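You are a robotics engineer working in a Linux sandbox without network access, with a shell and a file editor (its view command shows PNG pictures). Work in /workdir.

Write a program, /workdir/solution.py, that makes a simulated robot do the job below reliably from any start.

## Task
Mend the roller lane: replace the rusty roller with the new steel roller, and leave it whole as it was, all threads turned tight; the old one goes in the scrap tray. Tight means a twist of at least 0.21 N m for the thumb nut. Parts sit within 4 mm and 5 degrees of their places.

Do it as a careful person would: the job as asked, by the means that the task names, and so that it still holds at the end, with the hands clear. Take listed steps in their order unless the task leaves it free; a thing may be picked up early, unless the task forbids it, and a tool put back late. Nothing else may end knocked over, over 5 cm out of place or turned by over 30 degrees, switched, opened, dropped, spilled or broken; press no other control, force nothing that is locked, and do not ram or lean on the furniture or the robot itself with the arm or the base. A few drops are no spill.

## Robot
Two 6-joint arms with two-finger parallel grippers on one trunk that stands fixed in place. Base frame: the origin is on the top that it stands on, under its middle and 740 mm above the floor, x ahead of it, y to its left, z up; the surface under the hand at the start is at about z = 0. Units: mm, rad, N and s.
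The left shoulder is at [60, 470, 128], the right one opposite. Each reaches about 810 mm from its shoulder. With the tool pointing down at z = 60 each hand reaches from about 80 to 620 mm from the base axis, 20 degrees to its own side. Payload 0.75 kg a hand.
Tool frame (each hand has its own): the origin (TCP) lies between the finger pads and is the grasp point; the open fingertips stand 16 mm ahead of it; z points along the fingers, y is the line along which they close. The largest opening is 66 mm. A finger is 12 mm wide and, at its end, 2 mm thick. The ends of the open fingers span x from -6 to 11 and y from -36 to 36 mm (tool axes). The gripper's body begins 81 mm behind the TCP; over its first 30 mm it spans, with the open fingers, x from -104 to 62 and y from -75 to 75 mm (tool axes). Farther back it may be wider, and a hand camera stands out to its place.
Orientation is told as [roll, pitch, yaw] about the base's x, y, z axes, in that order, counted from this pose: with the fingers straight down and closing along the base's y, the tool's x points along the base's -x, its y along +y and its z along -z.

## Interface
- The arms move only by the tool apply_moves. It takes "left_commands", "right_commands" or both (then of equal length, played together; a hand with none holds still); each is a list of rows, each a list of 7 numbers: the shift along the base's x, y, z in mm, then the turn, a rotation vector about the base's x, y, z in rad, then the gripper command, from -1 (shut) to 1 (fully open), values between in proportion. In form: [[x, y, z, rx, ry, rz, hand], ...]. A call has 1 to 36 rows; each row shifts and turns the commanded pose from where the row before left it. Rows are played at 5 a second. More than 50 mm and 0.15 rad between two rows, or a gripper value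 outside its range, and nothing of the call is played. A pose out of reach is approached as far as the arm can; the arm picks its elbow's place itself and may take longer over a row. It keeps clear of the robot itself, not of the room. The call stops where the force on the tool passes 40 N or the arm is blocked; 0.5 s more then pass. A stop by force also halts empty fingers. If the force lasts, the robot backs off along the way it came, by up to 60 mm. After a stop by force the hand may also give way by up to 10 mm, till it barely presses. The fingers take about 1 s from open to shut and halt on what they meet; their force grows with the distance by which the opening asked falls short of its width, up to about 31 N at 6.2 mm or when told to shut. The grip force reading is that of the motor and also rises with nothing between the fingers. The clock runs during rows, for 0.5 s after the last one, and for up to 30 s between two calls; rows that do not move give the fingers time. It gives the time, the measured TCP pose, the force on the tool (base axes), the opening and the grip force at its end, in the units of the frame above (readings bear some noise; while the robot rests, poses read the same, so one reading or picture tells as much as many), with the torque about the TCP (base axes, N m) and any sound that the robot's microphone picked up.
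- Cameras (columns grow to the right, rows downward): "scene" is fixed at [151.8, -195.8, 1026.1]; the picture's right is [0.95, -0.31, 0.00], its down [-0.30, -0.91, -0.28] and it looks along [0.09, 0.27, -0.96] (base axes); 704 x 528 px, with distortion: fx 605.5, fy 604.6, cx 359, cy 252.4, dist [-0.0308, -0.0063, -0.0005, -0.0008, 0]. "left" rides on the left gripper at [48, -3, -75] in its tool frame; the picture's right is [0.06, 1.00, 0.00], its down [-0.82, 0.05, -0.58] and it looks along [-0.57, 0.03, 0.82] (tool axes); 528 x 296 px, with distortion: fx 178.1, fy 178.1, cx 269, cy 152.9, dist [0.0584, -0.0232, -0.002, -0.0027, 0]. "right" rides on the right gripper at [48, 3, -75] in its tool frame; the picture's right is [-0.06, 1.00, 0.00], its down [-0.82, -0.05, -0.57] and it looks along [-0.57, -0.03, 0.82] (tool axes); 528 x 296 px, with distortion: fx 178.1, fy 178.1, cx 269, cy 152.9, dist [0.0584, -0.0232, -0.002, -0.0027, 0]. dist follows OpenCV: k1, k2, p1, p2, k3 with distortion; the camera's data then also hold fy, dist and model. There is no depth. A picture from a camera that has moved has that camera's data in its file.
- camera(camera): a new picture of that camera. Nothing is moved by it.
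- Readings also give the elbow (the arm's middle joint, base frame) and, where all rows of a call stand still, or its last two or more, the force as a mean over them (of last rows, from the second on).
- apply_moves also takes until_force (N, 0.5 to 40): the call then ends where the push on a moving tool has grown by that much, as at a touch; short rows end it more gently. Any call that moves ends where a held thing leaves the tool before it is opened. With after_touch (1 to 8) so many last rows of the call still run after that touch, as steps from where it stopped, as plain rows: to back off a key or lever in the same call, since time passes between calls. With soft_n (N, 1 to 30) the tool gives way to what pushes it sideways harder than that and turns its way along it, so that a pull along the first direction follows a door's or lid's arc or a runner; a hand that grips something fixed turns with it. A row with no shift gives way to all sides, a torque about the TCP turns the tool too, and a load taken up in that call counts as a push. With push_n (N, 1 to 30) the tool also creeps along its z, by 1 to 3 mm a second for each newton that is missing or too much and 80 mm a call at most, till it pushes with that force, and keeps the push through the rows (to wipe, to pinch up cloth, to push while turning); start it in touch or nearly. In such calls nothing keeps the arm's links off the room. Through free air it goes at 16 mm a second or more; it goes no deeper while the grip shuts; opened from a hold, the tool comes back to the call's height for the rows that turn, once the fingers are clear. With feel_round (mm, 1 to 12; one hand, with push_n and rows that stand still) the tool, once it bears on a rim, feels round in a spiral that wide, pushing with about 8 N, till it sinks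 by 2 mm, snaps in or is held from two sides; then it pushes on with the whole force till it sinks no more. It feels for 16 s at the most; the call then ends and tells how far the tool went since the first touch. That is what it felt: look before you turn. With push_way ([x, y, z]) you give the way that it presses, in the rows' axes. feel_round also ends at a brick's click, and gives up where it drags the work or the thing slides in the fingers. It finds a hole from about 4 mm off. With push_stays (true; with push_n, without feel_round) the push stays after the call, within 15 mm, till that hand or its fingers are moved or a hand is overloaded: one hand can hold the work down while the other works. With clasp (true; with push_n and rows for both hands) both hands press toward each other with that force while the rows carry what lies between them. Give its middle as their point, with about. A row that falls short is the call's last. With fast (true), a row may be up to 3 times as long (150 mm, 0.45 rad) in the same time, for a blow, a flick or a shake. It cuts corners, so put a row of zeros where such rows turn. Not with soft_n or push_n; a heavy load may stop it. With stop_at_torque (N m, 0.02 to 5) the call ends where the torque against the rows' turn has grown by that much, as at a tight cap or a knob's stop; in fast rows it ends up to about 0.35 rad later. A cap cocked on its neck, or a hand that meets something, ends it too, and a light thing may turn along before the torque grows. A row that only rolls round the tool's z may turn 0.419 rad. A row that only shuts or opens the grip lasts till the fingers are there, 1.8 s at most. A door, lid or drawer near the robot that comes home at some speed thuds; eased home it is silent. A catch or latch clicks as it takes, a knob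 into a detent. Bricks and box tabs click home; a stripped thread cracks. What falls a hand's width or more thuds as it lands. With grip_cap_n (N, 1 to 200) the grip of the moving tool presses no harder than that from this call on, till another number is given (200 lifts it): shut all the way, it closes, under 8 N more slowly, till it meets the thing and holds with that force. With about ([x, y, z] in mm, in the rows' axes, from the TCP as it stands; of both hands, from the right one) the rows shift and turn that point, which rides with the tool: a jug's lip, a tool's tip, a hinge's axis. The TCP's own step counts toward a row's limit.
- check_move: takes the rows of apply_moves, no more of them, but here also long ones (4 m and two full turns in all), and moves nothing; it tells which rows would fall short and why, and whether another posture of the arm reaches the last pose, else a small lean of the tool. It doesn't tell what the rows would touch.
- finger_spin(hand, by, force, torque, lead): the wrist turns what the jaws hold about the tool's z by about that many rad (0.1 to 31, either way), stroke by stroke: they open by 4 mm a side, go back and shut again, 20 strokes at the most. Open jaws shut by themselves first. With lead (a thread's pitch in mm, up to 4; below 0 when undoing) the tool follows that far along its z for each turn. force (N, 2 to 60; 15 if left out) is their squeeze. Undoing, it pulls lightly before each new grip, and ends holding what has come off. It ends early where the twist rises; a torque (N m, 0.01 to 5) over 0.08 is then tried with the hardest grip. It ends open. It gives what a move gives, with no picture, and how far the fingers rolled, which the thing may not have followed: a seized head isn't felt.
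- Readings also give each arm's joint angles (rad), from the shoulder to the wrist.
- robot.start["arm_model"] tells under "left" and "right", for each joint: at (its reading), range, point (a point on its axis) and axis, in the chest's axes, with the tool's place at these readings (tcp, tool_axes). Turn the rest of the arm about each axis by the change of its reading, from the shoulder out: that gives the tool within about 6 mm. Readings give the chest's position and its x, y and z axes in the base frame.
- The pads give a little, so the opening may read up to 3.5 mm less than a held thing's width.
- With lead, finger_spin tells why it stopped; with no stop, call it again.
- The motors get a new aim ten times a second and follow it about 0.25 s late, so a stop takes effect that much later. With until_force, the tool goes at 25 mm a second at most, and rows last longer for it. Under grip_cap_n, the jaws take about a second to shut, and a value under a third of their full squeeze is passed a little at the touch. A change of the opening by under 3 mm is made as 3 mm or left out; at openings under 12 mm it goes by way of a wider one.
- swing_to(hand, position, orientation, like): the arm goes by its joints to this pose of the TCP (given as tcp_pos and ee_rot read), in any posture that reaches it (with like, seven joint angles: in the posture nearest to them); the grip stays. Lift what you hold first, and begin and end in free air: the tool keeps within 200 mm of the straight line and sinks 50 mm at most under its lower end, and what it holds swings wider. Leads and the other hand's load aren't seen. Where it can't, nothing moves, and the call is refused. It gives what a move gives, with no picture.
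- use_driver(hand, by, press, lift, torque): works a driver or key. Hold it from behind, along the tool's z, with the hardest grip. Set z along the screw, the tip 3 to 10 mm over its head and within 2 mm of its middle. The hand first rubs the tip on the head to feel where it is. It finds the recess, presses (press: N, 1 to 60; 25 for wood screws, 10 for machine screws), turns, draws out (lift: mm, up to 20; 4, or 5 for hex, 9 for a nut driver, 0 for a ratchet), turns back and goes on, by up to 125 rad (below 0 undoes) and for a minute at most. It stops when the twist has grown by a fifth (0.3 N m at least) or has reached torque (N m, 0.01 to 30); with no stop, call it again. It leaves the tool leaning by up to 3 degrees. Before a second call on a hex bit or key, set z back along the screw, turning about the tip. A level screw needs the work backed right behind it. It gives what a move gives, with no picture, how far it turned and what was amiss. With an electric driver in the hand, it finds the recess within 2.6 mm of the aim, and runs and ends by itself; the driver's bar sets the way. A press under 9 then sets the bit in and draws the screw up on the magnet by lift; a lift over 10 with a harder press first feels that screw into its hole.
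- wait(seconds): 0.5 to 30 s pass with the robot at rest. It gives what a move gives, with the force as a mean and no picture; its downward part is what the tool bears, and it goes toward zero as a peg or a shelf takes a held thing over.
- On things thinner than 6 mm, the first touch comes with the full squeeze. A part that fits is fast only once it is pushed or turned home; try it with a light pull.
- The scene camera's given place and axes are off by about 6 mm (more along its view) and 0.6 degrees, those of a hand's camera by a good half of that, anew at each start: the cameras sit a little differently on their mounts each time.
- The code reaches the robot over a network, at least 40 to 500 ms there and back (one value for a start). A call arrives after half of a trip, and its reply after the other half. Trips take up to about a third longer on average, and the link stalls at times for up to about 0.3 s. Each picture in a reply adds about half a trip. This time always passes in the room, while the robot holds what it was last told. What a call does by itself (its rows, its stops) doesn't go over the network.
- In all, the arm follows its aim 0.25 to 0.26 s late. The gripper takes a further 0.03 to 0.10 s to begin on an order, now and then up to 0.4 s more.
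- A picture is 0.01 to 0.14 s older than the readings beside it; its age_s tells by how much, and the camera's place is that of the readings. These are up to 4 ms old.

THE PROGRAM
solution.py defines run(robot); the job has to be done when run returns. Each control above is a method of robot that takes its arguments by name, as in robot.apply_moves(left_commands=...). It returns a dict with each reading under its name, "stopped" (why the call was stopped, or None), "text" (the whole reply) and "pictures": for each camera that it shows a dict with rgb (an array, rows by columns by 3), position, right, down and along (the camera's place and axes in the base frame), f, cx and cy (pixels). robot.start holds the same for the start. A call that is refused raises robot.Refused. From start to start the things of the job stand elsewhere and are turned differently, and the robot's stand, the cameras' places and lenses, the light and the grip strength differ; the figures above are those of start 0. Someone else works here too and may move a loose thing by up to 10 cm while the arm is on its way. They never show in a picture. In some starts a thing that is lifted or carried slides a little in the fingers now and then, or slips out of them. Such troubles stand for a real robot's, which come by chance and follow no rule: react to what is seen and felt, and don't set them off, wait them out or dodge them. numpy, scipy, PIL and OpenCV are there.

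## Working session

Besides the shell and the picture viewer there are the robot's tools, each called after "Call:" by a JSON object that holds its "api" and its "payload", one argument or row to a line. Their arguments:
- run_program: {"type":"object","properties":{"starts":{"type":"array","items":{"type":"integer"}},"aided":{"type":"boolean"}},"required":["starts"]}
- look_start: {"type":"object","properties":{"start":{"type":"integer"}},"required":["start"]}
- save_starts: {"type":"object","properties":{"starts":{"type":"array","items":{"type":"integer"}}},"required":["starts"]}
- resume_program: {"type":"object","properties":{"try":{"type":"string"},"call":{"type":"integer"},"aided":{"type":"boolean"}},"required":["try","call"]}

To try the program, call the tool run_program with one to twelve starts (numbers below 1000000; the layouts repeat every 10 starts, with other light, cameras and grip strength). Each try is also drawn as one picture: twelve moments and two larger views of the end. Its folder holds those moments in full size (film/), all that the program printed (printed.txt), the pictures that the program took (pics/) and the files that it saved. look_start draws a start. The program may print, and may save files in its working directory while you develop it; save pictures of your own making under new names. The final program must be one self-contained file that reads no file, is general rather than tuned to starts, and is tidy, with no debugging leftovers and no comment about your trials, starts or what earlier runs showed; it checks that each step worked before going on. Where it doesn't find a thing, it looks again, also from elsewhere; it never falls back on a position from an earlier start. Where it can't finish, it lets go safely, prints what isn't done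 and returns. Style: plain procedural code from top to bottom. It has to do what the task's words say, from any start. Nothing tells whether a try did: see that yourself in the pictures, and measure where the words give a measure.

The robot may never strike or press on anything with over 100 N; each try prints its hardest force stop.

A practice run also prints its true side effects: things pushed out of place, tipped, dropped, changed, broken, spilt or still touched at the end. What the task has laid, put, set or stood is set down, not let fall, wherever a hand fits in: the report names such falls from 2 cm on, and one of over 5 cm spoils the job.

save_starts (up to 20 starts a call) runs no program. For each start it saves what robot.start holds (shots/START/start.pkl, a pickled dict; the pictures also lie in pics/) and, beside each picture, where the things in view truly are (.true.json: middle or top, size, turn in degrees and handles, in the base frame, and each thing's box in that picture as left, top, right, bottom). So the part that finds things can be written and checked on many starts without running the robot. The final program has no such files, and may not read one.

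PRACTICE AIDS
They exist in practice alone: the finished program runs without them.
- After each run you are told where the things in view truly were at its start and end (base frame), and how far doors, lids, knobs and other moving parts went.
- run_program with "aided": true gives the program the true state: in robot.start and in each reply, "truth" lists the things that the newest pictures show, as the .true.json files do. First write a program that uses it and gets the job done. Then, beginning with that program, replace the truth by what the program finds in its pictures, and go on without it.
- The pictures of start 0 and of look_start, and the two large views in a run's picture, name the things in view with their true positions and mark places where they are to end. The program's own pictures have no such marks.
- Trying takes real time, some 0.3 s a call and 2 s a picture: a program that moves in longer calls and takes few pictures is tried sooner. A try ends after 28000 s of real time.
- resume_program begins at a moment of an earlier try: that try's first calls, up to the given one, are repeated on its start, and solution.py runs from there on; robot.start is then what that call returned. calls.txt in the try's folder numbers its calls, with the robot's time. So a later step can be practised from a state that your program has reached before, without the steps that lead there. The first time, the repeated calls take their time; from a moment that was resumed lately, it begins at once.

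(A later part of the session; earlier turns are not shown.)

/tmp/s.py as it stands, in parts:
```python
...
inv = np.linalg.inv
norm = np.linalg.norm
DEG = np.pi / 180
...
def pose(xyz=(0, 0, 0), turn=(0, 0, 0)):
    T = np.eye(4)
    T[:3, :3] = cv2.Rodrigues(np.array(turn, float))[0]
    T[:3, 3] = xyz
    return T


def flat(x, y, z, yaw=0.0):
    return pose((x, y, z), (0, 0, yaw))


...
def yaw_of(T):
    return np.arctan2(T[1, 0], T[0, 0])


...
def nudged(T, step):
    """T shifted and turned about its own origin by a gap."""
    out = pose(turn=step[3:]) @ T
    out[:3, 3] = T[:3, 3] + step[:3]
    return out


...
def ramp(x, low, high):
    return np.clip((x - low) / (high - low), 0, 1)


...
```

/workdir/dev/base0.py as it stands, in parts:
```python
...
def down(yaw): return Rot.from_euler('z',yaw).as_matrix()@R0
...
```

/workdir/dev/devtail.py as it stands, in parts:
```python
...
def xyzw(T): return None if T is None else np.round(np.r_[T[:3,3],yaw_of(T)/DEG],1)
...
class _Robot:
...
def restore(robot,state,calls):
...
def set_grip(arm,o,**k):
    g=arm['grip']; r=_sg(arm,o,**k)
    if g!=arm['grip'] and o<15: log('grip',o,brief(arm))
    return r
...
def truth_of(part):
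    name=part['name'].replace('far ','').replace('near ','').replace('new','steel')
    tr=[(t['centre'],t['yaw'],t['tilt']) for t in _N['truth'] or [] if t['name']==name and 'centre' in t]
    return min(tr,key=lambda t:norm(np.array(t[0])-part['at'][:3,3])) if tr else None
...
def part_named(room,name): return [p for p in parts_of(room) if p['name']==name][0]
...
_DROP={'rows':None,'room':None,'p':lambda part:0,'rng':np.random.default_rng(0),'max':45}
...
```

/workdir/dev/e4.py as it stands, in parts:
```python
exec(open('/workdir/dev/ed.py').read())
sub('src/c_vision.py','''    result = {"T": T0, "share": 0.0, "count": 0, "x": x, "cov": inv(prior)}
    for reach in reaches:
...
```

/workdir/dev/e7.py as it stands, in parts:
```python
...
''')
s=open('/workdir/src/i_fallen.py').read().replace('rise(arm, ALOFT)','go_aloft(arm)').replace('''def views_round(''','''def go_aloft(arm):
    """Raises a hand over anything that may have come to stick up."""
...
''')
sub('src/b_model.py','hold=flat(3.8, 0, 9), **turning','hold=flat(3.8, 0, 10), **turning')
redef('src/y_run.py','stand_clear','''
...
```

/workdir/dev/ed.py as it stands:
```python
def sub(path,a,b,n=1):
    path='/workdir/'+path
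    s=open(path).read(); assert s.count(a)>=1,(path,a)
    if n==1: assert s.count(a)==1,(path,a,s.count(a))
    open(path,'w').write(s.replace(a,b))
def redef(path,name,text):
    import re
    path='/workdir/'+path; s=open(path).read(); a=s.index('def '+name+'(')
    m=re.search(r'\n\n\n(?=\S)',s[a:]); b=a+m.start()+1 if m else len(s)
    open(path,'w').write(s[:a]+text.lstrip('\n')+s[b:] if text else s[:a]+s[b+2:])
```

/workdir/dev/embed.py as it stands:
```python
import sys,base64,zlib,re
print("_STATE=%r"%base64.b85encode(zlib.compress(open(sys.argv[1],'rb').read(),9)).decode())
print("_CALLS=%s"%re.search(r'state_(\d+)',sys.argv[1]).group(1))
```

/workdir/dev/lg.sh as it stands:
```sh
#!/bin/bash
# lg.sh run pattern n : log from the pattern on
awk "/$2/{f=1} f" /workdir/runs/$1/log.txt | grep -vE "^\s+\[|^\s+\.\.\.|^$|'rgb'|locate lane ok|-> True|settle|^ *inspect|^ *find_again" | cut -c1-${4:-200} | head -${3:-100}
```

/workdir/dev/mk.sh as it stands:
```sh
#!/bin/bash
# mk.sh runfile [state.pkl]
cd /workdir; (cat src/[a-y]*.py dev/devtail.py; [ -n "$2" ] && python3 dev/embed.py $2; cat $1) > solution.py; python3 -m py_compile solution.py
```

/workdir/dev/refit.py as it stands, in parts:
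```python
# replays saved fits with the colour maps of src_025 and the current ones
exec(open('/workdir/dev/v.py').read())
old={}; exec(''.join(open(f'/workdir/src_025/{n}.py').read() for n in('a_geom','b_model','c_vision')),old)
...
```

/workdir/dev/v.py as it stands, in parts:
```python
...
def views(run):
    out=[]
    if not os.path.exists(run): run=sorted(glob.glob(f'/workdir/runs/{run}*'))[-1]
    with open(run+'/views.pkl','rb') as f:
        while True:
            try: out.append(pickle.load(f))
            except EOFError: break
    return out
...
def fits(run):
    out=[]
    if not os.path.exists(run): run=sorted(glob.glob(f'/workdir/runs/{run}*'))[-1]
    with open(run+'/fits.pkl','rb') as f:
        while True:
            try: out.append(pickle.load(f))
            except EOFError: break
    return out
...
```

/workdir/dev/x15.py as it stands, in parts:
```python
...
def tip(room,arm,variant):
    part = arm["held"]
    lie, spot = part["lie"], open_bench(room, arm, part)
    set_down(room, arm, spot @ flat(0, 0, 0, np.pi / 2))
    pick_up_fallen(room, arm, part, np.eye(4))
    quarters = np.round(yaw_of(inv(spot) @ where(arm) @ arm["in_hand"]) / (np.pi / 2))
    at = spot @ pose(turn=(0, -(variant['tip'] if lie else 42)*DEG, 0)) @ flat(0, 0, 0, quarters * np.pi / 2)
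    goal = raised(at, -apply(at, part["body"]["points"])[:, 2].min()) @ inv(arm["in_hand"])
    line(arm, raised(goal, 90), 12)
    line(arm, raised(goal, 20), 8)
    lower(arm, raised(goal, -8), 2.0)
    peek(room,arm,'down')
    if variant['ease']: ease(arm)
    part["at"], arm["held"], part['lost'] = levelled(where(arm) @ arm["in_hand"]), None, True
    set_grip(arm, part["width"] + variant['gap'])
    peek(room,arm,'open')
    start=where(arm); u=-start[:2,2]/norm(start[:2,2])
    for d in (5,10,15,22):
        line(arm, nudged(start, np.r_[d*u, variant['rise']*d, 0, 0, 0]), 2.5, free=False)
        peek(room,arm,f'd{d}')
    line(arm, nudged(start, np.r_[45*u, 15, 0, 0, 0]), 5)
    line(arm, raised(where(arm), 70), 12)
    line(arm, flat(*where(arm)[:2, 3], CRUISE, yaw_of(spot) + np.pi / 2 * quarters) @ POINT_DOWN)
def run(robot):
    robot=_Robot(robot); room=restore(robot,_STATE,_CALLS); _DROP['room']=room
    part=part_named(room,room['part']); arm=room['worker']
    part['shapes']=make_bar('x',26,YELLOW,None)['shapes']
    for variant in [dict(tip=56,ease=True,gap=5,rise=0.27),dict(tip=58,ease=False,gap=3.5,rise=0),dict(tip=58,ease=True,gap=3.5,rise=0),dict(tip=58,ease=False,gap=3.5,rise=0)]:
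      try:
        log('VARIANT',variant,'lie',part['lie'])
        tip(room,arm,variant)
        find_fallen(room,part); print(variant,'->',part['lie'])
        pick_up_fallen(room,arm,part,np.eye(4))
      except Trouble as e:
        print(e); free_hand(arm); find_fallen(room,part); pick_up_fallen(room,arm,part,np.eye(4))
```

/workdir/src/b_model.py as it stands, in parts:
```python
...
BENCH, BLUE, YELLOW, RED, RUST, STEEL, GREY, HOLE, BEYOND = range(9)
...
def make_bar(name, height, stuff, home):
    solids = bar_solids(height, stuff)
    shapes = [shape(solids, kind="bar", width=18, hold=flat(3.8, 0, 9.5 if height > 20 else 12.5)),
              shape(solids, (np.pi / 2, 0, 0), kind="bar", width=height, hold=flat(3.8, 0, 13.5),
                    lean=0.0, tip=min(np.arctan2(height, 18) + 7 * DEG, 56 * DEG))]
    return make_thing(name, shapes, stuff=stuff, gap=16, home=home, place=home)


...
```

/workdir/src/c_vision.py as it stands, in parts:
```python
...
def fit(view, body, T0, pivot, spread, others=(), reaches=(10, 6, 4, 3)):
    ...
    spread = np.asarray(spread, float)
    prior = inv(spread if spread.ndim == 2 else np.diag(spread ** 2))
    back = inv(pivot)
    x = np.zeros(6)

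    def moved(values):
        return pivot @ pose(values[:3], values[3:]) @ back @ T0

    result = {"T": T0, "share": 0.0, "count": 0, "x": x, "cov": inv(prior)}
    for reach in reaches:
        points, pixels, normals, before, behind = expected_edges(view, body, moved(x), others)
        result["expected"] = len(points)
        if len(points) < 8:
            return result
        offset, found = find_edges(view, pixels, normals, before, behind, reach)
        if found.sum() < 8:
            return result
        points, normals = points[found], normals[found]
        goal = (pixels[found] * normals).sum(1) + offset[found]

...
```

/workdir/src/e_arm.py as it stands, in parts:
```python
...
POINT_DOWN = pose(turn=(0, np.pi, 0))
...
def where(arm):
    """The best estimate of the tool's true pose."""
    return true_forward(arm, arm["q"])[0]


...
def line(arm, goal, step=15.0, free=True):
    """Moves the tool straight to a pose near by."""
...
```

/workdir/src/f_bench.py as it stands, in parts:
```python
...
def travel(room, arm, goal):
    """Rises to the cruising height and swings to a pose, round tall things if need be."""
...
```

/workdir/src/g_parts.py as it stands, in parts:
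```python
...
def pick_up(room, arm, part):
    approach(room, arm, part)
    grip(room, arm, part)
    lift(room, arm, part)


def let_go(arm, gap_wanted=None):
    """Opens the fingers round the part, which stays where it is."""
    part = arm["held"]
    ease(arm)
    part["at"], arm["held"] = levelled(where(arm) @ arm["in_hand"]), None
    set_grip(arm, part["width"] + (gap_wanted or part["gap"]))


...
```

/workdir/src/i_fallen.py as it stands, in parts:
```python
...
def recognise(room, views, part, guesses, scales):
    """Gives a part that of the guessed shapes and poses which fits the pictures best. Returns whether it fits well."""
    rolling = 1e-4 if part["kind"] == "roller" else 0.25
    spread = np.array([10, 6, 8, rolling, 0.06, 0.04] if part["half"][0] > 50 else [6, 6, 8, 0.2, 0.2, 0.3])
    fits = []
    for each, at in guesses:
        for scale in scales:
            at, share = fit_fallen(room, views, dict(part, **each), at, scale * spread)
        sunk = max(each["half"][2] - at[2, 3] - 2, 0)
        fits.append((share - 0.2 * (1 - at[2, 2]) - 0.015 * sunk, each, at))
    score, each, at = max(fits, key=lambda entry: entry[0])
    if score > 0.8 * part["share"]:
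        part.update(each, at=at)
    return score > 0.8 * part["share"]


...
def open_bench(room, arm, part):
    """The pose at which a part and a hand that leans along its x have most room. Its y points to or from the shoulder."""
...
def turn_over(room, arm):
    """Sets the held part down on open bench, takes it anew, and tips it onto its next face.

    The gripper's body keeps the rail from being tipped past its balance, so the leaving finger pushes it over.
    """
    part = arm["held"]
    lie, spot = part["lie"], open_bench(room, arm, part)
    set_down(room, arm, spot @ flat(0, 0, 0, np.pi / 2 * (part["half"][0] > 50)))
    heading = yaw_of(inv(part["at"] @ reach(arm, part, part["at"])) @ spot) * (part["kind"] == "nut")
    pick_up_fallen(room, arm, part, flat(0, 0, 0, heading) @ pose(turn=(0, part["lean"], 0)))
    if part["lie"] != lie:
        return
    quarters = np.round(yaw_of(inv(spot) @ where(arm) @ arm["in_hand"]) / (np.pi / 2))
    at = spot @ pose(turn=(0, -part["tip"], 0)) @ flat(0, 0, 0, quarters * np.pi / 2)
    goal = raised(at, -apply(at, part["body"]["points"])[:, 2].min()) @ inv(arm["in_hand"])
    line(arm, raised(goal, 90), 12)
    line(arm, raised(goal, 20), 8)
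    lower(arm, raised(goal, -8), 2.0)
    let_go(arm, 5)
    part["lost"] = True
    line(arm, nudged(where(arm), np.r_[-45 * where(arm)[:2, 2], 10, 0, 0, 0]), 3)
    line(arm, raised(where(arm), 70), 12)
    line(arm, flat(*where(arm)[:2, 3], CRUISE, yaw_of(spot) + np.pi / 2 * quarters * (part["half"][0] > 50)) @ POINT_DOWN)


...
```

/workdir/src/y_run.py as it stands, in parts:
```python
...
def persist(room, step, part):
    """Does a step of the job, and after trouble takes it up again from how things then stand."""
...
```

Call:
{"api": "resume_program", "payload": {
  "try": "026_start33",
  "call": 883,
  "aided": true
}}

```text
start 33: the program ran to its end; ended at 1976 s after 483 calls; force stops 0; side effects: lane guide0 is still touched; picture: runs/028_start33/film.png
truly, at the start (base frame, mm): roller lane frame middle [275.0, 218.0, 51.0], turned -77.0 degrees; steel roller middle [245.0, 352.0, 45.0], turned -77.0 degrees; steel roller middle [257.0, 298.0, 45.0], turned -77.0 degrees; steel roller middle [269.0, 245.0, 45.0], turned -77.0 degrees; steel roller middle [255.0, -76.0, 30.0], turned -90.0 degrees; steel roller middle [294.0, 138.0, 45.0], turned -77.0 degrees; steel roller middle [306.0, 84.0, 45.0], turned -77.0 degrees; keeper bar middle [192.0, 199.0, 56.0], turned -77.0 degrees; guide rail middle [192.0, 199.0, 75.0], turned -77.0 degrees; keeper bar middle [359.0, 237.0, 56.0], turned -77.0 degrees; guide rail middle [359.0, 237.0, 75.0], turned -77.0 degrees; thumb nut middle [192.0, 199.0, 96.0], turned -77.0 degrees; thumb nut middle [359.0, 237.0, 96.0], turned -77.0 degrees; rusty roller middle [281.0, 191.0, 45.0], turned -77.0 degrees; scrap tray top [223.0, -178.0, 4.0], turned -95.0 degrees; scrap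 tray middle [223.0, -178.0, 18.0], turned -95.0 degrees
truly, at the end (base frame, mm): roller lane frame middle [275.0, 218.0, 51.0], turned -77.0 degrees; steel roller middle [245.0, 352.0, 45.0], turned -77.0 degrees; steel roller middle [257.0, 298.0, 45.0], turned -77.0 degrees; steel roller middle [269.0, 244.0, 45.0], turned -77.0 degrees; steel roller middle [281.0, 191.0, 45.0], turned 103.0 degrees; steel roller middle [294.0, 137.0, 45.0], turned -77.0 degrees; steel roller middle [306.0, 83.0, 45.0], turned -77.0 degrees; keeper bar middle [192.0, 198.0, 56.0], turned -77.0 degrees; guide rail middle [412.0, 521.0, 143.0], turned 5.0 degrees; keeper bar middle [359.0, 236.0, 56.0], turned -77.0 degrees; guide rail middle [359.0, 237.0, 75.0], turned -77.0 degrees; thumb nut middle [-12.0, 188.0, 8.0], turned 33.0 degrees; thumb nut middle [548.0, 434.0, 8.0], turned 100.0 degrees; rusty roller middle [218.0, -177.0, 20.0], turned -95.0 degrees; scrap tray top [223.0, -177.0, 4.0], turned -95.0 degrees
{'tip': 56, 'ease': True, 'gap': 5, 'rise': 0.27} -> 1
{'tip': 58, 'ease': False, 'gap': 3.5, 'rise': 0} -> 1
{'tip': 58, 'ease': True, 'gap': 3.5, 'rise': 0} -> 1
{'tip': 58, 'ease': False, 'gap': 3.5, 'rise': 0} -> 0
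```

```bash
cd /workdir && grep -E "PEEK|VARIANT|TROUBLE" runs/028_start33/log.txt | cut -c1-230
```

```text
VARIANT {'tip': 56, 'ease': True, 'gap': 5, 'rise': 0.27} lie 1
PEEK down tcp [399.23 524.66  23.23] tilt 56.44 F=[-1.8, 1.1, 10.4] T=[0.03, 0.35, -0.06] o=25.6 g=33.1 [([411.0, 515.0, 16.0], 6.0, 34)]
PEEK open tcp [397.86 524.28  23.74] tilt 56.84 F=[2.1, 1.4, -0.4] T=[-0.09, 0.03, -0.08] o=30.7 g=0.2 [([410.0, 513.0, 16.0], 6.0, 43)]
PEEK d5 tcp [397.21 528.22  26.96] tilt 57.47 F=[-0.5, -1.5, -2.7] T=[-0.03, 0.07, 0.14] o=30.7 g=0.0 [([412.0, 502.0, 9.0], 6.0, 90)]
PEEK d10 tcp [397.23 534.02  28.16] tilt 57.35 F=[-6.4, -5.5, 1.8] T=[0.12, -0.12, 0.11] o=30.7 g=0.0 [([412.0, 502.0, 9.0], 6.0, 90)]
PEEK d15 tcp [396.16 538.72  29.96] tilt 57.64 F=[-5.9, -5.4, 2.9] T=[0.07, -0.17, 0.06] o=30.7 g=0.2 [([412.0, 502.0, 9.0], 6.0, 90)]
PEEK d22 tcp [395.16 545.2   31.85] tilt 57.64 F=[-4.6, -4.3, 2.3] T=[-0.01, -0.12, -0.02] o=30.7 g=0.0 [([412.0, 502.0, 9.0], 6.0, 90)]
VARIANT {'tip': 58, 'ease': False, 'gap': 3.5, 'rise': 0} lie 1
PEEK down tcp [398.79 521.37  23.13] tilt 58.22 F=[-4.4, -1.2, 11.5] T=[1.01, 0.24, 0.39] o=25.6 g=32.7 [([412.0, 514.0, 17.0], 6.0, 32)]
PEEK open tcp [398.9  521.28  23.43] tilt 58.33 F=[2.0, 1.4, -0.4] T=[-0.14, 0.0, -0.04] o=29.4 g=0.0 [([413.0, 501.0, 9.0], 7.0, 90)]
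PEEK d5 tcp [398.38 524.23  24.65] tilt 58.84 F=[-6.0, -5.3, 3.8] T=[0.2, 0.05, 0.07] o=29.4 g=0.1 [([413.0, 501.0, 9.0], 7.0, 90)]
PEEK d10 tcp [397.85 528.15  25.15] tilt 59.3 F=[-4.6, -5.1, 3.6] T=[0.16, -0.02, 0.18] o=29.4 g=0.1 [([413.0, 501.0, 9.0], 7.0, 90)]
PEEK d15 tcp [397.59 532.64  24.84] tilt 59.24 F=[-4.9, -3.7, 2.9] T=[0.0, -0.12, 0.0] o=29.4 g=0.1 [([413.0, 501.0, 9.0], 7.0, 90)]
PEEK d22 tcp [397.5  539.54  25.03] tilt 59.36 F=[-5.8, -5.0, 3.8] T=[0.14, -0.01, 0.21] o=29.4 g=0.1 [([413.0, 501.0, 9.0], 7.0, 90)]
VARIANT {'tip': 58, 'ease': True, 'gap': 3.5, 'rise': 0} lie 1
PEEK down tcp [398.26 524.95  23.21] tilt 58.16 F=[-2.7, -0.5, 8.8] T=[0.8, 0.17, 0.31] o=25.6 g=33.1 [([409.0, 516.0, 17.0], 6.0, 31)]
PEEK open tcp [396.89 523.99  25.44] tilt 59.02 F=[2.3, 1.3, -1.7] T=[0.19, -0.02, -0.01] o=29.4 g=0.1 [([409.0, 503.0, 9.0], 6.0, 90)]
PEEK d5 tcp [395.18 527.02  26.45] tilt 59.82 F=[-4.2, -5.1, 2.8] T=[0.1, 0.01, 0.2] o=29.4 g=0.0 [([409.0, 503.0, 9.0], 6.0, 90)]
PEEK d10 tcp [394.81 532.43  27.15] tilt 60.17 F=[-5.8, -4.3, 4.1] T=[0.21, -0.01, 0.23] o=29.4 g=0.1 [([409.0, 503.0, 9.0], 6.0, 90)]
PEEK d15 tcp [394.58 534.83  27.15] tilt 60.28 F=[-4.1, -5.8, 5.1] T=[0.28, 0.02, 0.1] o=29.4 g=0.1 [([409.0, 503.0, 9.0], 6.0, 90)]
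PEEK d22 tcp [393.67 543.99  26.41] tilt 59.88 F=[-2.9, -4.7, 2.3] T=[0.01, 0.0, 0.01] o=29.4 g=0.0 [([409.0, 503.0, 9.0], 6.0, 90)]
VARIANT {'tip': 58, 'ease': False, 'gap': 3.5, 'rise': 0} lie 1
PEEK down tcp [397.63 523.09  23.48] tilt 58.38 F=[-2.2, 0.4, 8.4] T=[0.74, 0.17, 0.11] o=25.6 g=33.0 [([411.0, 513.0, 16.0], 6.0, 31)]
PEEK open tcp [397.63 523.09  23.58] tilt 58.38 F=[0.5, 0.5, -1.1] T=[-0.01, 0.0, 0.0] o=29.4 g=0.1 [([411.0, 514.0, 16.0], 6.0, 26)]
PEEK d5 tcp [396.03 524.19  24.28] tilt 58.78 F=[-5.5, -5.9, 2.3] T=[0.11, 0.02, 0.2] o=29.4 g=0.4 [([411.0, 514.0, 16.0], 6.0, 26)]
PEEK d10 tcp [396.26 529.5   24.78] tilt 59.07 F=[-5.4, -4.4, 3.8] T=[0.12, -0.16, 0.0] o=29.8 g=0.5 [([410.0, 517.0, 15.0], 6.0, 21)]
PEEK d15 tcp [394.71 535.09  25.46] tilt 59.19 F=[-5.0, -5.3, 2.3] T=[0.0, 0.01, 0.15] o=29.4 g=0.0 [([410.0, 522.0, 13.0], 6.0, 0)]
PEEK d22 tcp [394.25 540.39  25.05] tilt 59.3 F=[-5.9, -6.7, 4.6] T=[0.3, 0.0, 0.25] o=29.4 g=0.0 [([410.0, 522.0, 13.0], 6.0, 0)]
```

```bash
cd /workdir && python3 - <<'E'
import sys; sys.path.insert(0,'/workdir/dev')
from ed import *
sub('src/b_model.py','hold=flat(3.8, 0, 13.5),','hold=flat(3.8, 0, 9.5),')
sub('src/b_model.py','56 * DEG))]','54 * DEG))]')
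sub('dev/x15.py',"[dict(tip=56,ease=True,gap=5,rise=0.27),dict(tip=58,ease=False,gap=3.5,rise=0),dict(tip=58,ease=True,gap=3.5,rise=0),dict(tip=58,ease=False,gap=3.5,rise=0)]","[dict(tip=54,ease=False,gap=3.2,rise=0)]*3+[dict(tip=54,ease=True,gap=3.2,rise=0)]*4")
sub('dev/x15.py',"(5,10,15,22)","(8,16,24)")
E
dev/mk.sh dev/x15.py runs/026_start33/state_883.pkl
```

```text
(no output)
```

Call:
{"api": "resume_program", "payload": {
  "try": "026_start33",
  "call": 883,
  "aided": true
}}

```text
start 33: the program ran to its end; ended at 2391 s after 744 calls; force stops 0; side effects: lane guide0 is still touched; picture: runs/029_start33/film.png
truly, at the start (base frame, mm): roller lane frame middle [275.0, 218.0, 51.0], turned -77.0 degrees; steel roller middle [245.0, 352.0, 45.0], turned -77.0 degrees; steel roller middle [257.0, 298.0, 45.0], turned -77.0 degrees; steel roller middle [269.0, 245.0, 45.0], turned -77.0 degrees; steel roller middle [255.0, -76.0, 30.0], turned -90.0 degrees; steel roller middle [294.0, 138.0, 45.0], turned -77.0 degrees; steel roller middle [306.0, 84.0, 45.0], turned -77.0 degrees; keeper bar middle [192.0, 199.0, 56.0], turned -77.0 degrees; guide rail middle [192.0, 199.0, 75.0], turned -77.0 degrees; keeper bar middle [359.0, 237.0, 56.0], turned -77.0 degrees; guide rail middle [359.0, 237.0, 75.0], turned -77.0 degrees; thumb nut middle [192.0, 199.0, 96.0], turned -77.0 degrees; thumb nut middle [359.0, 237.0, 96.0], turned -77.0 degrees; rusty roller middle [281.0, 191.0, 45.0], turned -77.0 degrees; scrap tray top [223.0, -178.0, 4.0], turned -95.0 degrees; scrap tray middle [223.0, -178.0, 18.0], turned -95.0 degrees
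truly, at the end (base frame, mm): roller lane frame middle [275.0, 218.0, 51.0], turned -77.0 degrees; steel roller middle [245.0, 352.0, 45.0], turned -77.0 degrees; steel roller middle [257.0, 298.0, 45.0], turned -77.0 degrees; steel roller middle [269.0, 244.0, 45.0], turned -77.0 degrees; steel roller middle [281.0, 191.0, 45.0], turned 103.0 degrees; steel roller middle [294.0, 137.0, 45.0], turned -77.0 degrees; steel roller middle [306.0, 83.0, 45.0], turned -77.0 degrees; keeper bar middle [192.0, 198.0, 56.0], turned -77.0 degrees; guide rail middle [418.0, 494.0, 138.0], turned 6.0 degrees; keeper bar middle [359.0, 236.0, 56.0], turned -77.0 degrees; guide rail middle [359.0, 237.0, 75.0], turned -77.0 degrees; thumb nut middle [-12.0, 188.0, 8.0], turned 33.0 degrees; thumb nut middle [553.0, 407.0, 8.0], turned 97.0 degrees; rusty roller middle [218.0, -177.0, 20.0], turned -95.0 degrees; scrap tray top [223.0, -177.0, 4.0], turned -95.0 degrees
{'tip': 54, 'ease': False, 'gap': 3.2, 'rise': 0} -> 0
the near guide rail slipped out of the fingers
{'tip': 54, 'ease': False, 'gap': 3.2, 'rise': 0} -> 1
the near guide rail slipped out of the fingers
{'tip': 54, 'ease': True, 'gap': 3.2, 'rise': 0} -> 0
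{'tip': 54, 'ease': True, 'gap': 3.2, 'rise': 0} -> 1
{'tip': 54, 'ease': True, 'gap': 3.2, 'rise': 0} -> 1
```

```bash
cd /workdir && grep -E "PEEK|VARIANT|TROUBLE" runs/029_start33/log.txt | cut -c1-230
```

```text
VARIANT {'tip': 54, 'ease': False, 'gap': 3.2, 'rise': 0} lie 1
PEEK down tcp [399.11 518.06  20.01] tilt 54.55 F=[-1.5, 0.8, 9.1] T=[0.08, 0.2, -0.1] o=25.6 g=32.9 [([411.0, 515.0, 16.0], 6.0, 35)]
PEEK open tcp [399.71 517.08  21.73] tilt 54.72 F=[0.6, 0.3, 1.0] T=[-0.05, 0.02, 0.02] o=29.4 g=0.2 [([412.0, 510.0, 15.0], 6.0, 49)]
PEEK d8 tcp [398.18 521.2   23.24] tilt 55.23 F=[-6.7, -5.3, 2.7] T=[0.02, 0.05, 0.18] o=29.8 g=0.1 [([411.0, 512.0, 16.0], 6.0, 43)]
PEEK d16 tcp [397.17 530.6   24.03] tilt 55.4 F=[-5.9, -5.1, 3.4] T=[-0.03, -0.14, 0.03] o=29.8 g=1.0 [([411.0, 517.0, 16.0], 6.0, 26)]
PEEK d24 tcp [396.29 538.28  23.01] tilt 55.4 F=[-5.5, -4.7, 2.9] T=[0.0, -0.17, 0.03] o=29.4 g=0.0 [([410.0, 520.0, 13.0], 6.0, 0)]
VARIANT {'tip': 54, 'ease': False, 'gap': 3.2, 'rise': 0} lie 0
VARIANT {'tip': 54, 'ease': False, 'gap': 3.2, 'rise': 0} lie 1
PEEK down tcp [399.9  519.2   21.35] tilt 55.11 F=[-4.3, 1.0, 10.7] T=[0.09, 0.12, -0.1] o=25.6 g=32.6 [([413.0, 514.0, 16.0], 6.0, 36)]
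PEEK open tcp [400.5  518.52  22.46] tilt 55.28 F=[1.6, 0.5, 0.9] T=[-0.07, 0.07, -0.1] o=29.8 g=1.7 [([413.0, 510.0, 15.0], 6.0, 49)]
PEEK d8 tcp [400.13 524.44  24.27] tilt 55.57 F=[-6.0, -4.8, 2.0] T=[0.09, -0.04, 0.18] o=29.4 g=0.1 [([414.0, 501.0, 9.0], 6.0, 90)]
PEEK d16 tcp [399.44 532.45  24.55] tilt 55.69 F=[-4.4, -4.1, 3.2] T=[0.04, -0.01, 0.23] o=29.4 g=0.0 [([414.0, 501.0, 9.0], 6.0, 90)]
PEEK d24 tcp [398.06 540.53  24.54] tilt 55.86 F=[-6.0, -5.3, 2.8] T=[0.09, 0.01, 0.22] o=29.4 g=0.0 [([414.0, 501.0, 9.0], 6.0, 90)]
VARIANT {'tip': 54, 'ease': True, 'gap': 3.2, 'rise': 0} lie 1
TROUBLE set_down the near guide rail slipped out of the fingers
VARIANT {'tip': 54, 'ease': True, 'gap': 3.2, 'rise': 0} lie 1
PEEK down tcp [399.27 518.42  20.98] tilt 54.49 F=[-3.1, 0.4, 9.0] T=[-0.02, 0.18, -0.16] o=25.6 g=32.9 [([412.0, 514.0, 16.0], 6.0, 36)]
PEEK open tcp [399.69 516.46  22.61] tilt 54.89 F=[0.4, 0.0, 2.9] T=[-0.08, 0.03, 0.01] o=29.8 g=1.0 [([412.0, 509.0, 15.0], 7.0, 50)]
PEEK d8 tcp [399.44 521.58  24.21] tilt 55.17 F=[-5.3, -5.1, 2.5] T=[0.04, -0.07, 0.16] o=29.8 g=0.0 [([412.0, 511.0, 16.0], 7.0, 43)]
PEEK d16 tcp [398.75 530.7   24.81] tilt 55.69 F=[-6.4, -4.6, 3.9] T=[0.01, -0.1, 0.07] o=29.8 g=0.6 [([411.0, 515.0, 16.0], 7.0, 28)]
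PEEK d24 tcp [397.28 537.88  24.08] tilt 55.52 F=[-5.0, -5.3, 2.1] T=[0.05, -0.03, 0.19] o=29.4 g=0.0 [([411.0, 522.0, 13.0], 7.0, 0)]
VARIANT {'tip': 54, 'ease': True, 'gap': 3.2, 'rise': 0} lie 0
PEEK down tcp [400.65 517.17  23.01] tilt 42.34 F=[-4.1, 1.9, 11.7] T=[0.06, 0.26, -0.08] o=17.6 g=32.8 [([408.0, 514.0, 16.0], 7.0, 43)]
PEEK open tcp [401.17 516.19  23.32] tilt 42.51 F=[0.4, 0.1, -0.8] T=[-0.12, -0.03, 0.0] o=20.8 g=0.1 [([408.0, 514.0, 15.0], 7.0, 47)]
PEEK d8 tcp [399.45 521.89  24.03] tilt 42.98 F=[-6.3, -3.9, 1.5] T=[0.04, -0.01, 0.23] o=20.8 g=0.0 [([408.0, 516.0, 15.0], 7.0, 54)]
PEEK d16 tcp [399.11 528.2   24.53] tilt 43.27 F=[-0.6, -1.2, 2.0] T=[-0.18, 0.05, 0.08] o=21.4 g=1.9 [([408.0, 520.0, 14.0], 7.0, 59)]
PEEK d24 tcp [398.25 535.49  24.81] tilt 43.15 F=[-6.6, -6.0, 3.3] T=[-0.06, -0.09, 0.08] o=21.4 g=2.7 [([407.0, 525.0, 14.0], 7.0, 64)]
VARIANT {'tip': 54, 'ease': True, 'gap': 3.2, 'rise': 0} lie 1
PEEK down tcp [399.82 519.75  21.1 ] tilt 54.61 F=[-1.5, 1.5, 11.1] T=[0.02, 0.25, -0.12] o=25.6 g=33.2 [([412.0, 514.0, 16.0], 7.0, 145)]
PEEK open tcp [400.33 518.78  22.72] tilt 54.89 F=[1.4, 1.2, 0.3] T=[-0.09, 0.07, -0.08] o=29.8 g=0.8 [([413.0, 511.0, 15.0], 7.0, 132)]
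PEEK d8 tcp [399.68 523.71  24.23] tilt 55.29 F=[-6.0, -4.6, 2.8] T=[0.15, -0.03, 0.24] o=29.4 g=0.1 [([414.0, 501.0, 9.0], 7.0, 90)]
PEEK d16 tcp [398.69 532.89  23.8 ] tilt 55.29 F=[-6.4, -5.3, 3.0] T=[0.1, -0.15, 0.13] o=29.4 g=0.0 [([414.0, 501.0, 9.0], 7.0, 90)]
PEEK d24 tcp [398.   539.98  24.48] tilt 55.41 F=[-5.7, -5.4, 2.3] T=[0.11, -0.16, 0.08] o=29.4 g=0.3 [([414.0, 501.0, 9.0], 7.0, 90)]
```

```bash
cd /workdir && python3 - <<'E'
import sys; sys.path.insert(0,'/workdir/dev')
from ed import *
sub('src/i_fallen.py','''    let_go(arm, 5)
    part["lost"] = True
    line(arm, nudged(where(arm), np.r_[-45 * where(arm)[:2, 2], 10, 0, 0, 0]), 3)
''','''    down = where(arm)
    let_go(arm, 3.2)
    part["lost"], away = True, -down[:2, 2] / norm(down[:2, 2])
    line(arm, nudged(down, np.r_[18 * away, -2, 0, 0, 0]), 2.5, free=False)
    line(arm, nudged(down, np.r_[48 * away, 12, 0, 0, 0]), 5)
''')
E
cat > dev/x16.py <<'E'
def toss(room,arm,part,tilt,seed):
    pick_up(room,arm,part)
    spot=open_bench(room,arm,dict(part,lean=1))
    T=flat(*spot[:2,3],150,yaw_of(spot))@POINT_DOWN
    travel(room,arm,T)
    line(arm,flat(*spot[:2,3],90+10*seed,yaw_of(spot))@pose(turn=(0,-tilt*DEG,0))@POINT_DOWN)
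    part['at'],part['lost'],arm['held']=where(arm)@arm['in_hand'],True,None
    set_grip(arm,50); robot=room['robot']; robot.wait(seconds=1.5)
    line(arm,T)
def run(robot):
    robot=_Robot(robot); room=restore(robot,_STATE,_CALLS); _DROP['room']=room
    part=part_named(room,room['part']); arm=room['worker']
    part['shapes']=make_bar('x',26,YELLOW,None)['shapes']; part['tip']=part['shapes'][1]['tip']
    try: persist(room,lambda room,part:None,part)
    except Trouble as e: print('FAILED',e)
    print('rail',part['lie'],xyzw(part['at']))
    nut=part_named(room,'far thumb nut')
    for k,tilt in enumerate((85,75,85,65,85)):
        try:
            persist(room,lambda room,part:toss(room,arm,part,tilt,k),nut)
            persist(room,lambda room,part:None,nut)
            print('nut',nut['lie'],xyzw(nut['at']),truth_of(nut))
        except Trouble as e: print('FAILED',e); break
E
dev/mk.sh dev/x16.py runs/026_start33/state_883.pkl
```

```text
(no output)
```

Call:
{"api": "resume_program", "payload": {
  "try": "026_start33",
  "call": 883,
  "aided": true
}}

```text
start 33: the program ran to its end; ended at 3771 s after 1590 calls; force stops 0; side effects: none; picture: runs/030_start33/film.png
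truly, at the start (base frame, mm): roller lane frame middle [275.0, 218.0, 51.0], turned -77.0 degrees; steel roller middle [245.0, 352.0, 45.0], turned -77.0 degrees; steel roller middle [257.0, 298.0, 45.0], turned -77.0 degrees; steel roller middle [269.0, 245.0, 45.0], turned -77.0 degrees; steel roller middle [255.0, -76.0, 30.0], turned -90.0 degrees; steel roller middle [294.0, 138.0, 45.0], turned -77.0 degrees; steel roller middle [306.0, 84.0, 45.0], turned -77.0 degrees; keeper bar middle [192.0, 199.0, 56.0], turned -77.0 degrees; guide rail middle [192.0, 199.0, 75.0], turned -77.0 degrees; keeper bar middle [359.0, 237.0, 56.0], turned -77.0 degrees; guide rail middle [359.0, 237.0, 75.0], turned -77.0 degrees; thumb nut middle [192.0, 199.0, 96.0], turned -77.0 degrees; thumb nut middle [359.0, 237.0, 96.0], turned -77.0 degrees; rusty roller middle [281.0, 191.0, 45.0], turned -77.0 degrees; scrap tray top [223.0, -178.0, 4.0], turned -95.0 degrees; scrap tray middle [223.0, -178.0, 18.0], turned -95.0 degrees
truly, at the end (base frame, mm): roller lane frame middle [275.0, 218.0, 51.0], turned -77.0 degrees; steel roller middle [245.0, 352.0, 45.0], turned -77.0 degrees; steel roller middle [257.0, 298.0, 45.0], turned -77.0 degrees; steel roller middle [269.0, 244.0, 45.0], turned -77.0 degrees; steel roller middle [281.0, 191.0, 45.0], turned 103.0 degrees; steel roller middle [294.0, 137.0, 45.0], turned -77.0 degrees; steel roller middle [306.0, 83.0, 45.0], turned -77.0 degrees; keeper bar middle [192.0, 198.0, 56.0], turned -77.0 degrees; guide rail middle [406.0, 526.0, 13.0], turned 10.0 degrees; keeper bar middle [359.0, 236.0, 56.0], turned -77.0 degrees; guide rail middle [359.0, 237.0, 75.0], turned -77.0 degrees; thumb nut middle [-12.0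, 188.0, 8.0], turned 33.0 degrees; thumb nut middle [516.0, 383.0, 8.0], turned 123.0 degrees; rusty roller middle [218.0, -177.0, 20.0], turned -95.0 degrees; scrap tray top [223.0, -177.0, 4.0], turned -95.0 degrees; roller lane leaflet middle [590.0, -12.0, 133.0], turned -98.0 degrees
rail 0 [395.8 520.6  13.   10.5]
nut 0 [510.8 391.7   8.2 -10.3] ([520.0, 395.0, 8.0], 125.0, 0)
nut 0 [505.  354.    8.2 -14.5] ([514.0, 358.0, 8.0], 121.0, 180)
nut 0 [506.7 389.6   8.2 -10.4] ([515.0, 393.0, 8.0], 64.0, 0)
nut 0 [509.  378.    8.2 -12. ] ([518.0, 382.0, 8.0], 3.0, 0)
nut 0 [508.1 378.8   8.2 -11.1] ([516.0, 383.0, 8.0], 123.0, 0)
```

```bash
cd /workdir && dev/lg.sh 030_start33 "CHECKPOINT" 2000 330 | grep -E "CHECKPOINT|TROUBLE (put_right|pick_up)|recognise|shares|lower|grip|STOP" | sed -E 's/lower .* ([^ ]+ [^ ]+)$/lower .. \1/' | cut -c1-170 | head -150
```

```text
CHECKPOINT 884 before 12 near guide rail t 1295.5 cpu 1
CHECKPOINT 884 put_right near guide rail t 1295.5 cpu 1
  CHECKPOINT 884 turn_over t 1295.5 cpu 1
      lower .. 12.2(-0.3,1.0):9 12.0(-0.3,1.0):16
      v2 recognise True lie 1 [396. 514.  11.   0.  -0.   6.] TRUE ([409.0, 519.0, 9.0], 6.0, 90)
        shares {0: 0.0, 1: 0.86}
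      v3 recognise True lie 1 [395. 514.  11.   0.  -0.   6.] TRUE ([409.0, 519.0, 9.0], 6.0, 90)
        shares {0: 0.0, 1: 0.89}
      lower .. 1.6(0.9,-1.4):3 -1.4(0.3,-1.4):4
      grip 0 F=[1.0, 0.7, 4.6] T=[-0.07, 0.2, -0.07] o=25.6 g=33.0
    lower .. 6.8(0.2,-1.8):6 6.7(0.3,-1.9):10
    v14 recognise True lie 0 [402. 517.  13.  -1.  -0.   7.] TRUE ([411.0, 522.0, 13.0], 6.0, 0)
      shares {0: 0.96, 1: 0.7}
    v15 recognise True lie 0 [400. 517.  15.  -1.   0.   7.] TRUE ([411.0, 522.0, 13.0], 6.0, 0)
      shares {0: 0.88, 1: 0.4}
    v16 recognise True lie 0 [400. 517.  15.  -1.   0.   7.] TRUE ([411.0, 522.0, 13.0], 6.0, 0)
      shares {0: 0.92, 1: 0.4}
    lower .. 1.9(1.2,0.5):4 -0.3(0.8,0.5):3
    grip 0 F=[-0.2, -0.4, 5.0] T=[0.04, 0.13, -0.02] o=17.6 g=33.1
      lower .. 11.7(-1.9,1.0):7 11.4(-2.0,1.1):13
CHECKPOINT 1016 before 13 far thumb nut t 1480.7 cpu 10
  grip 0 F=[-2.3, 0.7, 3.8] T=[-0.12, -0.1, 0.12] o=29.1 g=33.3
CHECKPOINT 1037 before 14 far thumb nut t 1517.7 cpu 10
CHECKPOINT 1037 put_right far thumb nut t 1517.7 cpu 10
    v33 recognise True lie 2 [484. 264.  10.  -3.   0.  18.] TRUE None
      shares {0: 0.65, 1: 0.42, 2: 0.7}
    v34 recognise True lie 2 [483. 265.   9.  -3.   0.  18.] TRUE None
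      shares {0: 0.49, 2: 0.62}
    v35 recognise True lie 2 [483. 265.   9.  -1.  -0.  18.] TRUE None
      shares {0: 0.56, 2: 0.83}
    lower .. 2.1(1.5,-1.0):4 -0.2(1.2,-0.9):3
    grip 0 F=[-2.0, 1.2, 3.0] T=[-0.08, -0.07, -0.06] o=29.8 g=33.8
  CHECKPOINT 1084 turn_over t 1606.6 cpu 19
      lower .. 13.3(-2.8,1.0):7 13.1(-2.7,0.9):12
      v39 recognise True lie 2 [505. 384.   9.  -0.  -1. -11.] TRUE ([514.0, 387.0, 8.0], -156.0, 180)
        shares {0: 0.44, 2: 0.58}
      v40 recognise True lie 2 [505. 383.   8.  -1.  -1. -11.] TRUE ([514.0, 387.0, 8.0], -156.0, 180)
        shares {0: 0.54, 2: 0.75}
      lower .. 1.2(1.4,-0.1):9 1.1(1.4,-0.1):11
      grip 0 F=[-0.5, 0.3, 8.5] T=[1.08, 0.02, 0.04] o=29.8 g=33.0
    lower .. 8.6(-0.2,3.2):8 8.5(-0.0,3.2):9
    v51 recognise True lie 1 [510. 387.  15.   0.  -2.  82.] TRUE ([519.0, 391.0, 15.0], 170.0, 90)
      shares {0: 0.37, 1: 0.68, 2: 0.33}
    v52 recognise True lie 1 [509. 387.  15.   0.  -0.  81.] TRUE ([519.0, 391.0, 15.0], 170.0, 90)
      shares {1: 0.54}
    v53 recognise True lie 1 [509. 387.  15.   0.   1.  81.] TRUE ([519.0, 391.0, 15.0], 170.0, 90)
      shares {1: 0.66}
    lower .. 3.6(-0.8,1.8):3 0.5(-0.4,1.7):3
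    grip 0 F=[-6.9, 0.6, 2.3] T=[-0.03, -0.1, 0.06] o=29.1 g=32.9
  CHECKPOINT 1199 turn_over t 1792.7 cpu 29
      lower .. 10.9(-1.0,-0.7):5 10.8(-0.9,-0.7):10
      v57 recognise True lie 1 [512. 381.  16.  -0.  -0.  81.] TRUE ([520.0, 385.0, 16.0], 169.0, 90)
        shares {1: 0.42}
      v58 recognise True lie 1 [511. 381.  16.  -0.  -1.  80.] TRUE ([520.0, 385.0, 16.0], 169.0, 90)
        shares {1: 0.65}
      lower .. 1.7(0.5,0.1):4 -0.1(-0.2,-0.9):2
      grip 0 F=[0.8, -0.8, 3.4] T=[0.03, 0.0, -0.11] o=29.1 g=33.2
    lower .. 9.6(-0.4,2.2):9 9.5(-0.3,2.2):9
    v69 recognise True lie 0 [510. 386.   7.  -4.  -0. 114.] TRUE ([518.0, 390.0, 8.0], 124.0, 0)
      shares {0: 0.71, 1: 0.62, 2: 0.67}
    v70 recognise True lie 0 [510. 386.   7.  -4.  -1. 114.] TRUE ([518.0, 390.0, 8.0], 124.0, 0)
      shares {0: 0.51, 2: 0.44}
    v71 recognise True lie 0 [511. 387.   8.  -4.  -2. 114.] TRUE ([518.0, 390.0, 8.0], 124.0, 0)
      shares {0: 0.81, 2: 0.7}
    lower .. 1.1(1.4,-0.2):3 0.2(1.3,-0.0):2
    grip 0 F=[-0.2, -0.9, 5.0] T=[-0.11, 0.22, -0.04] o=29.4 g=32.5
      lower .. 12.9(-0.1,2.0):9 12.8(0.4,2.0):14
CHECKPOINT 1332 before 15 far thumb nut t 1977.0 cpu 39
  grip 0 F=[3.4, -0.7, 6.2] T=[-0.02, 0.18, 0.01] o=29.1 g=32.7
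CHECKPOINT 1350 before 16 far thumb nut t 2010.4 cpu 39
CHECKPOINT 1350 put_right far thumb nut t 2010.4 cpu 39
    v88 recognise True lie 2 [509. 351.   9.  -5.  -0.  55.] TRUE None
      shares {0: 0.66, 1: 0.52, 2: 0.69}
    v89 recognise True lie 0 [508. 350.   7.  -5.   1.  57.] TRUE None
      shares {0: 0.46, 2: 0.42}
    v90 recognise True lie 0 [509. 350.   3.   1.   2.  53.] TRUE None
      shares {0: 1.84, 2: 0.64}
    lower .. 1.5(2.0,-0.1):8 1.4(2.0,-0.2):10
    grip 0 F=[0.5, 2.5, 12.7] T=[0.2, 0.45, 0.17] o=29.4 g=33.2
      lower .. 9.9(-2.1,2.6):6 9.8(-2.0,2.6):10
CHECKPOINT 1422 before 17 far thumb nut t 2120.2 cpu 49
  grip 0 F=[-1.2, -0.8, 4.4] T=[-0.09, -0.04, -0.08] o=29.1 g=33.3
CHECKPOINT 1456 before 18 far thumb nut t 2178.7 cpu 50
CHECKPOINT 1456 put_right far thumb nut t 2178.7 cpu 50
    v111 recognise True lie 2 [483. 247.   9.  -7.   1.  26.] TRUE None
      shares {0: 0.57, 1: 0.39, 2: 0.62}
    v112 recognise True lie 2 [482. 247.   9.  -5.  -1.  26.] TRUE None
      shares {0: 0.5, 2: 0.66}
    v113 recognise True lie 2 [482. 247.   9.  -3.  -1.  26.] TRUE None
      shares {0: 0.68, 2: 0.8}
    lower .. 2.0(0.3,-1.0):4 -1.1(0.2,-1.4):5
    grip 0 F=[-2.0, 2.6, 3.3] T=[0.03, -0.08, -0.11] o=29.8 g=32.5
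  CHECKPOINT 1503 turn_over t 2267.6 cpu 58
      lower .. 12.9(-4.2,0.5):8 12.8(-4.1,0.5):12
      v117 recognise True lie 2 [504. 383.   8.   0.   1. -11.] TRUE None
        shares {0: 0.48, 2: 0.59}
      v118 recognise True lie 2 [504. 383.   8.  -0.   1. -11.] TRUE None
        shares {0: 0.59, 2: 0.71}
      lower .. 1.4(0.6,3.5):8 1.3(0.6,3.5):9
      grip 0 F=[5.2, 1.7, 4.9] T=[-0.02, 0.01, 0.02] o=29.8 g=32.7
    lower .. 8.8(0.2,2.8):7 8.7(0.1,2.9):10
    v129 recognise True lie 1 [512. 386.  16.  -0.   1.  80.] TRUE ([520.0, 390.0, 15.0], 169.0, 90)
      shares {0: 0.42, 1: 0.65, 2: 0.37}
    v130 recognise True lie 1 [511. 387.  16.  -0.  -0.  80.] TRUE ([520.0, 390.0, 15.0], 169.0, 90)
      shares {1: 0.51}
    v131 recognise True lie 1 [512. 387.  15.  -0.   1.  79.] TRUE ([520.0, 390.0, 15.0], 169.0, 90)
      shares {1: 0.64}
    lower .. 1.3(0.9,1.6):3 -1.8(0.0,1.9):3
    grip 0 F=[-2.1, 0.1, 1.9] T=[-0.05, -0.11, 0.01] o=29.1 g=32.8
  CHECKPOINT 1617 turn_over t 2443.6 cpu 69
      lower .. 10.8(-3.1,-0.4):5 10.7(-3.0,-0.4):10
      v135 recognise True lie 1 [499. 383.  16.  -0.  -1.  79.] TRUE ([506.0, 388.0, 15.0], -12.0, 90)
        shares {1: 0.46}
      v136 recognise True lie 1 [499. 383.  15.   0.  -1.  79.] TRUE ([506.0, 388.0, 15.0], -12.0, 90)
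        shares {1: 0.69}
      lower .. 2.9(-1.0,0.5):4 0.0(-1.9,-1.5):3
      grip 0 F=[2.1, 0.8, 3.3] T=[0.08, 0.12, -0.01] o=29.4 g=32.9
    lower .. 10.7(0.0,2.3):4 10.5(-0.1,2.3):9
    v147 recognise True lie 2 [509. 385.  13.  -9.  -1.  93.] TRUE ([517.0, 389.0, 8.0], 63.0, 0)
      shares {0: 0.68, 1: 0.56, 2: 0.69}
    v148 recognise True lie 2 [509. 386.  13.  -8.   0.  93.] TRUE ([517.0, 389.0, 8.0], 63.0, 0)
      shares {0: 0.5, 2: 0.55}
    v149 recognise True lie 0 [509. 386.  10.  -7.  -1.  93.] TRUE ([517.0, 389.0, 8.0], 63.0, 0)
      shares {0: 0.65, 2: 0.62}
    lower .. 1.0(0.8,0.2):4 0.4(0.7,0.4):2
    grip 0 F=[-2.6, 0.4, 3.3] T=[0.0, -0.09, -0.09] o=29.8 g=32.7
      lower .. 14.1(-2.1,-0.1):3 13.9(-2.0,-0.1):9
CHECKPOINT 1746 before 19 far thumb nut t 2628.0 cpu 78
  grip 0 F=[-2.2, -0.5, 1.7] T=[0.1, 0.06, 0.1] o=29.1 g=32.6
CHECKPOINT 1765 before 20 far thumb nut t 2663.8 cpu 79
CHECKPOINT 1765 put_right far thumb nut t 2663.8 cpu 79
    v166 recognise True lie 1 [ 515.  392.   17.    0.   -1. -109.] TRUE ([524.0, 395.0, 16.0], 160.0, 90)
      shares {0: 0.37, 1: 0.74, 2: 0.37}
    v167 recognise True lie 1 [ 515.  392.   17.    0.    0. -109.] TRUE ([524.0, 395.0, 16.0], 160.0, 90)
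      shares {1: 0.36}
    v168 recognise True lie 1 [ 516.  392.   17.    0.   -0. -111.] TRUE ([524.0, 395.0, 16.0], 160.0, 90)
      shares {1: 0.59}
    lower .. 2.1(0.6,1.6):3 -0.4(1.4,1.5):4
    grip 0 F=[-1.9, -0.1, 3.2] T=[-0.03, -0.06, 0.09] o=29.1 g=32.8
  CHECKPOINT 1812 turn_over t 2754.3 cpu 87
      lower .. 11.7(-0.0,-0.3):5 11.5(-0.0,-0.4):10
      v172 recognise True lie 1 [518. 380.  16.  -0.  -1.  80.] TRUE ([527.0, 384.0, 16.0], -11.0, 90)
        shares {1: 0.45}
      v173 recognise True lie 1 [517. 380.  15.   0.  -2.  79.] TRUE ([527.0, 384.0, 16.0], -11.0, 90)
        shares {1: 0.69}
      lower .. 1.5(-0.3,0.9):3 -0.5(-1.1,0.4):3
      grip 0 F=[-1.8, 0.5, 3.4] T=[0.04, -0.06, 0.13] o=29.1 g=32.7
    lower .. 8.7(-0.1,2.1):6 8.6(0.2,2.2):11
    v184 recognise True lie 0 [511. 384.   8.  -5.  -1.   5.] TRUE ([520.0, 388.0, 8.0], 4.0, 0)
      shares {0: 0.69, 1: 0.54, 2: 0.62}
```

```bash
cd /workdir && python3 - <<'E'
import sys; sys.path.insert(0,'/workdir/dev')
from ed import *
sub('src/c_vision.py','''    result = {"T": T0, "share": 0.0, "count": 0, "x": x, "cov": inv(prior)}''','''    result = {"T": T0, "share": 0.0, "count": 0, "expected": 0, "x": x, "cov": inv(prior)}''')
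sub('src/c_vision.py','''        result["expected"] = len(points)''','''        result["expected"] = max(len(points), result["count"])''')
sub('src/i_fallen.py','''        sunk = max(each["half"][2] - at[2, 3] - 2, 0)
        fits.append((share - 0.2 * (1 - at[2, 2]) - 0.015 * sunk, each, at))
    score, each, at = max(fits, key=lambda entry: entry[0])
    if score > 0.8 * part["share"]:
        part.update(each, at=at)
    return score > 0.8 * part["share"]
''','''        off_bench = ramp(abs(at[2, 3] - each["half"][2]), 1.5, 6)
        fits.append((share - 0.2 * (1 - at[2, 2]) - 0.1 * off_bench, share, each, at))
    _, share, each, at = max(fits, key=lambda entry: entry[0])
    if share > 0.8 * part["share"]:
        part.update(each, at=at)
    return share > 0.8 * part["share"]
''')
exec(open('dev/v.py').read())
V=views('026_start35')
last=None
for v in V:
    for t in v.get('truth') or []:
        if t['name']=='steel roller' and 'centre' in t:
            c=np.array(t['centre'])
            if abs(c[2]-45)>1.5 or norm(c[:2]-[303,187])<12:
                s=(t['centre'],t['yaw'],t['tilt'])
                if s!=last: print(v['tag'],s,'tool yaw',round(yaw_of(v['tool']@POINT_DOWN)/DEG))
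                last=s
print([t for t in V[3]['truth'] if t['name']=='steel roller'][0])
E
```

```text
1 left ([255.0, -76.0, 30.0], -90.0, 90) tool yaw 16
108 left ([255.0, -68.0, 148.0], -90.0, 90) tool yaw 179
109 left ([302.0, 187.0, 150.0], 106.0, 91) tool yaw 16
110 left ([300.0, 188.0, 77.0], 106.0, 90) tool yaw 16
111 left ([301.0, 187.0, 45.0], 106.0, 90) tool yaw 16
210 left ([302.0, 186.0, 45.0], 106.0, 90) tool yaw -74
{'name': 'steel roller', 'centre': [257.0, 345.0, 45.0], 'size': [32.0, 32.0, 184.0], 'yaw': -74.0, 'tilt': 90, 'foot_top_z': [29.0, 61.0]}
```

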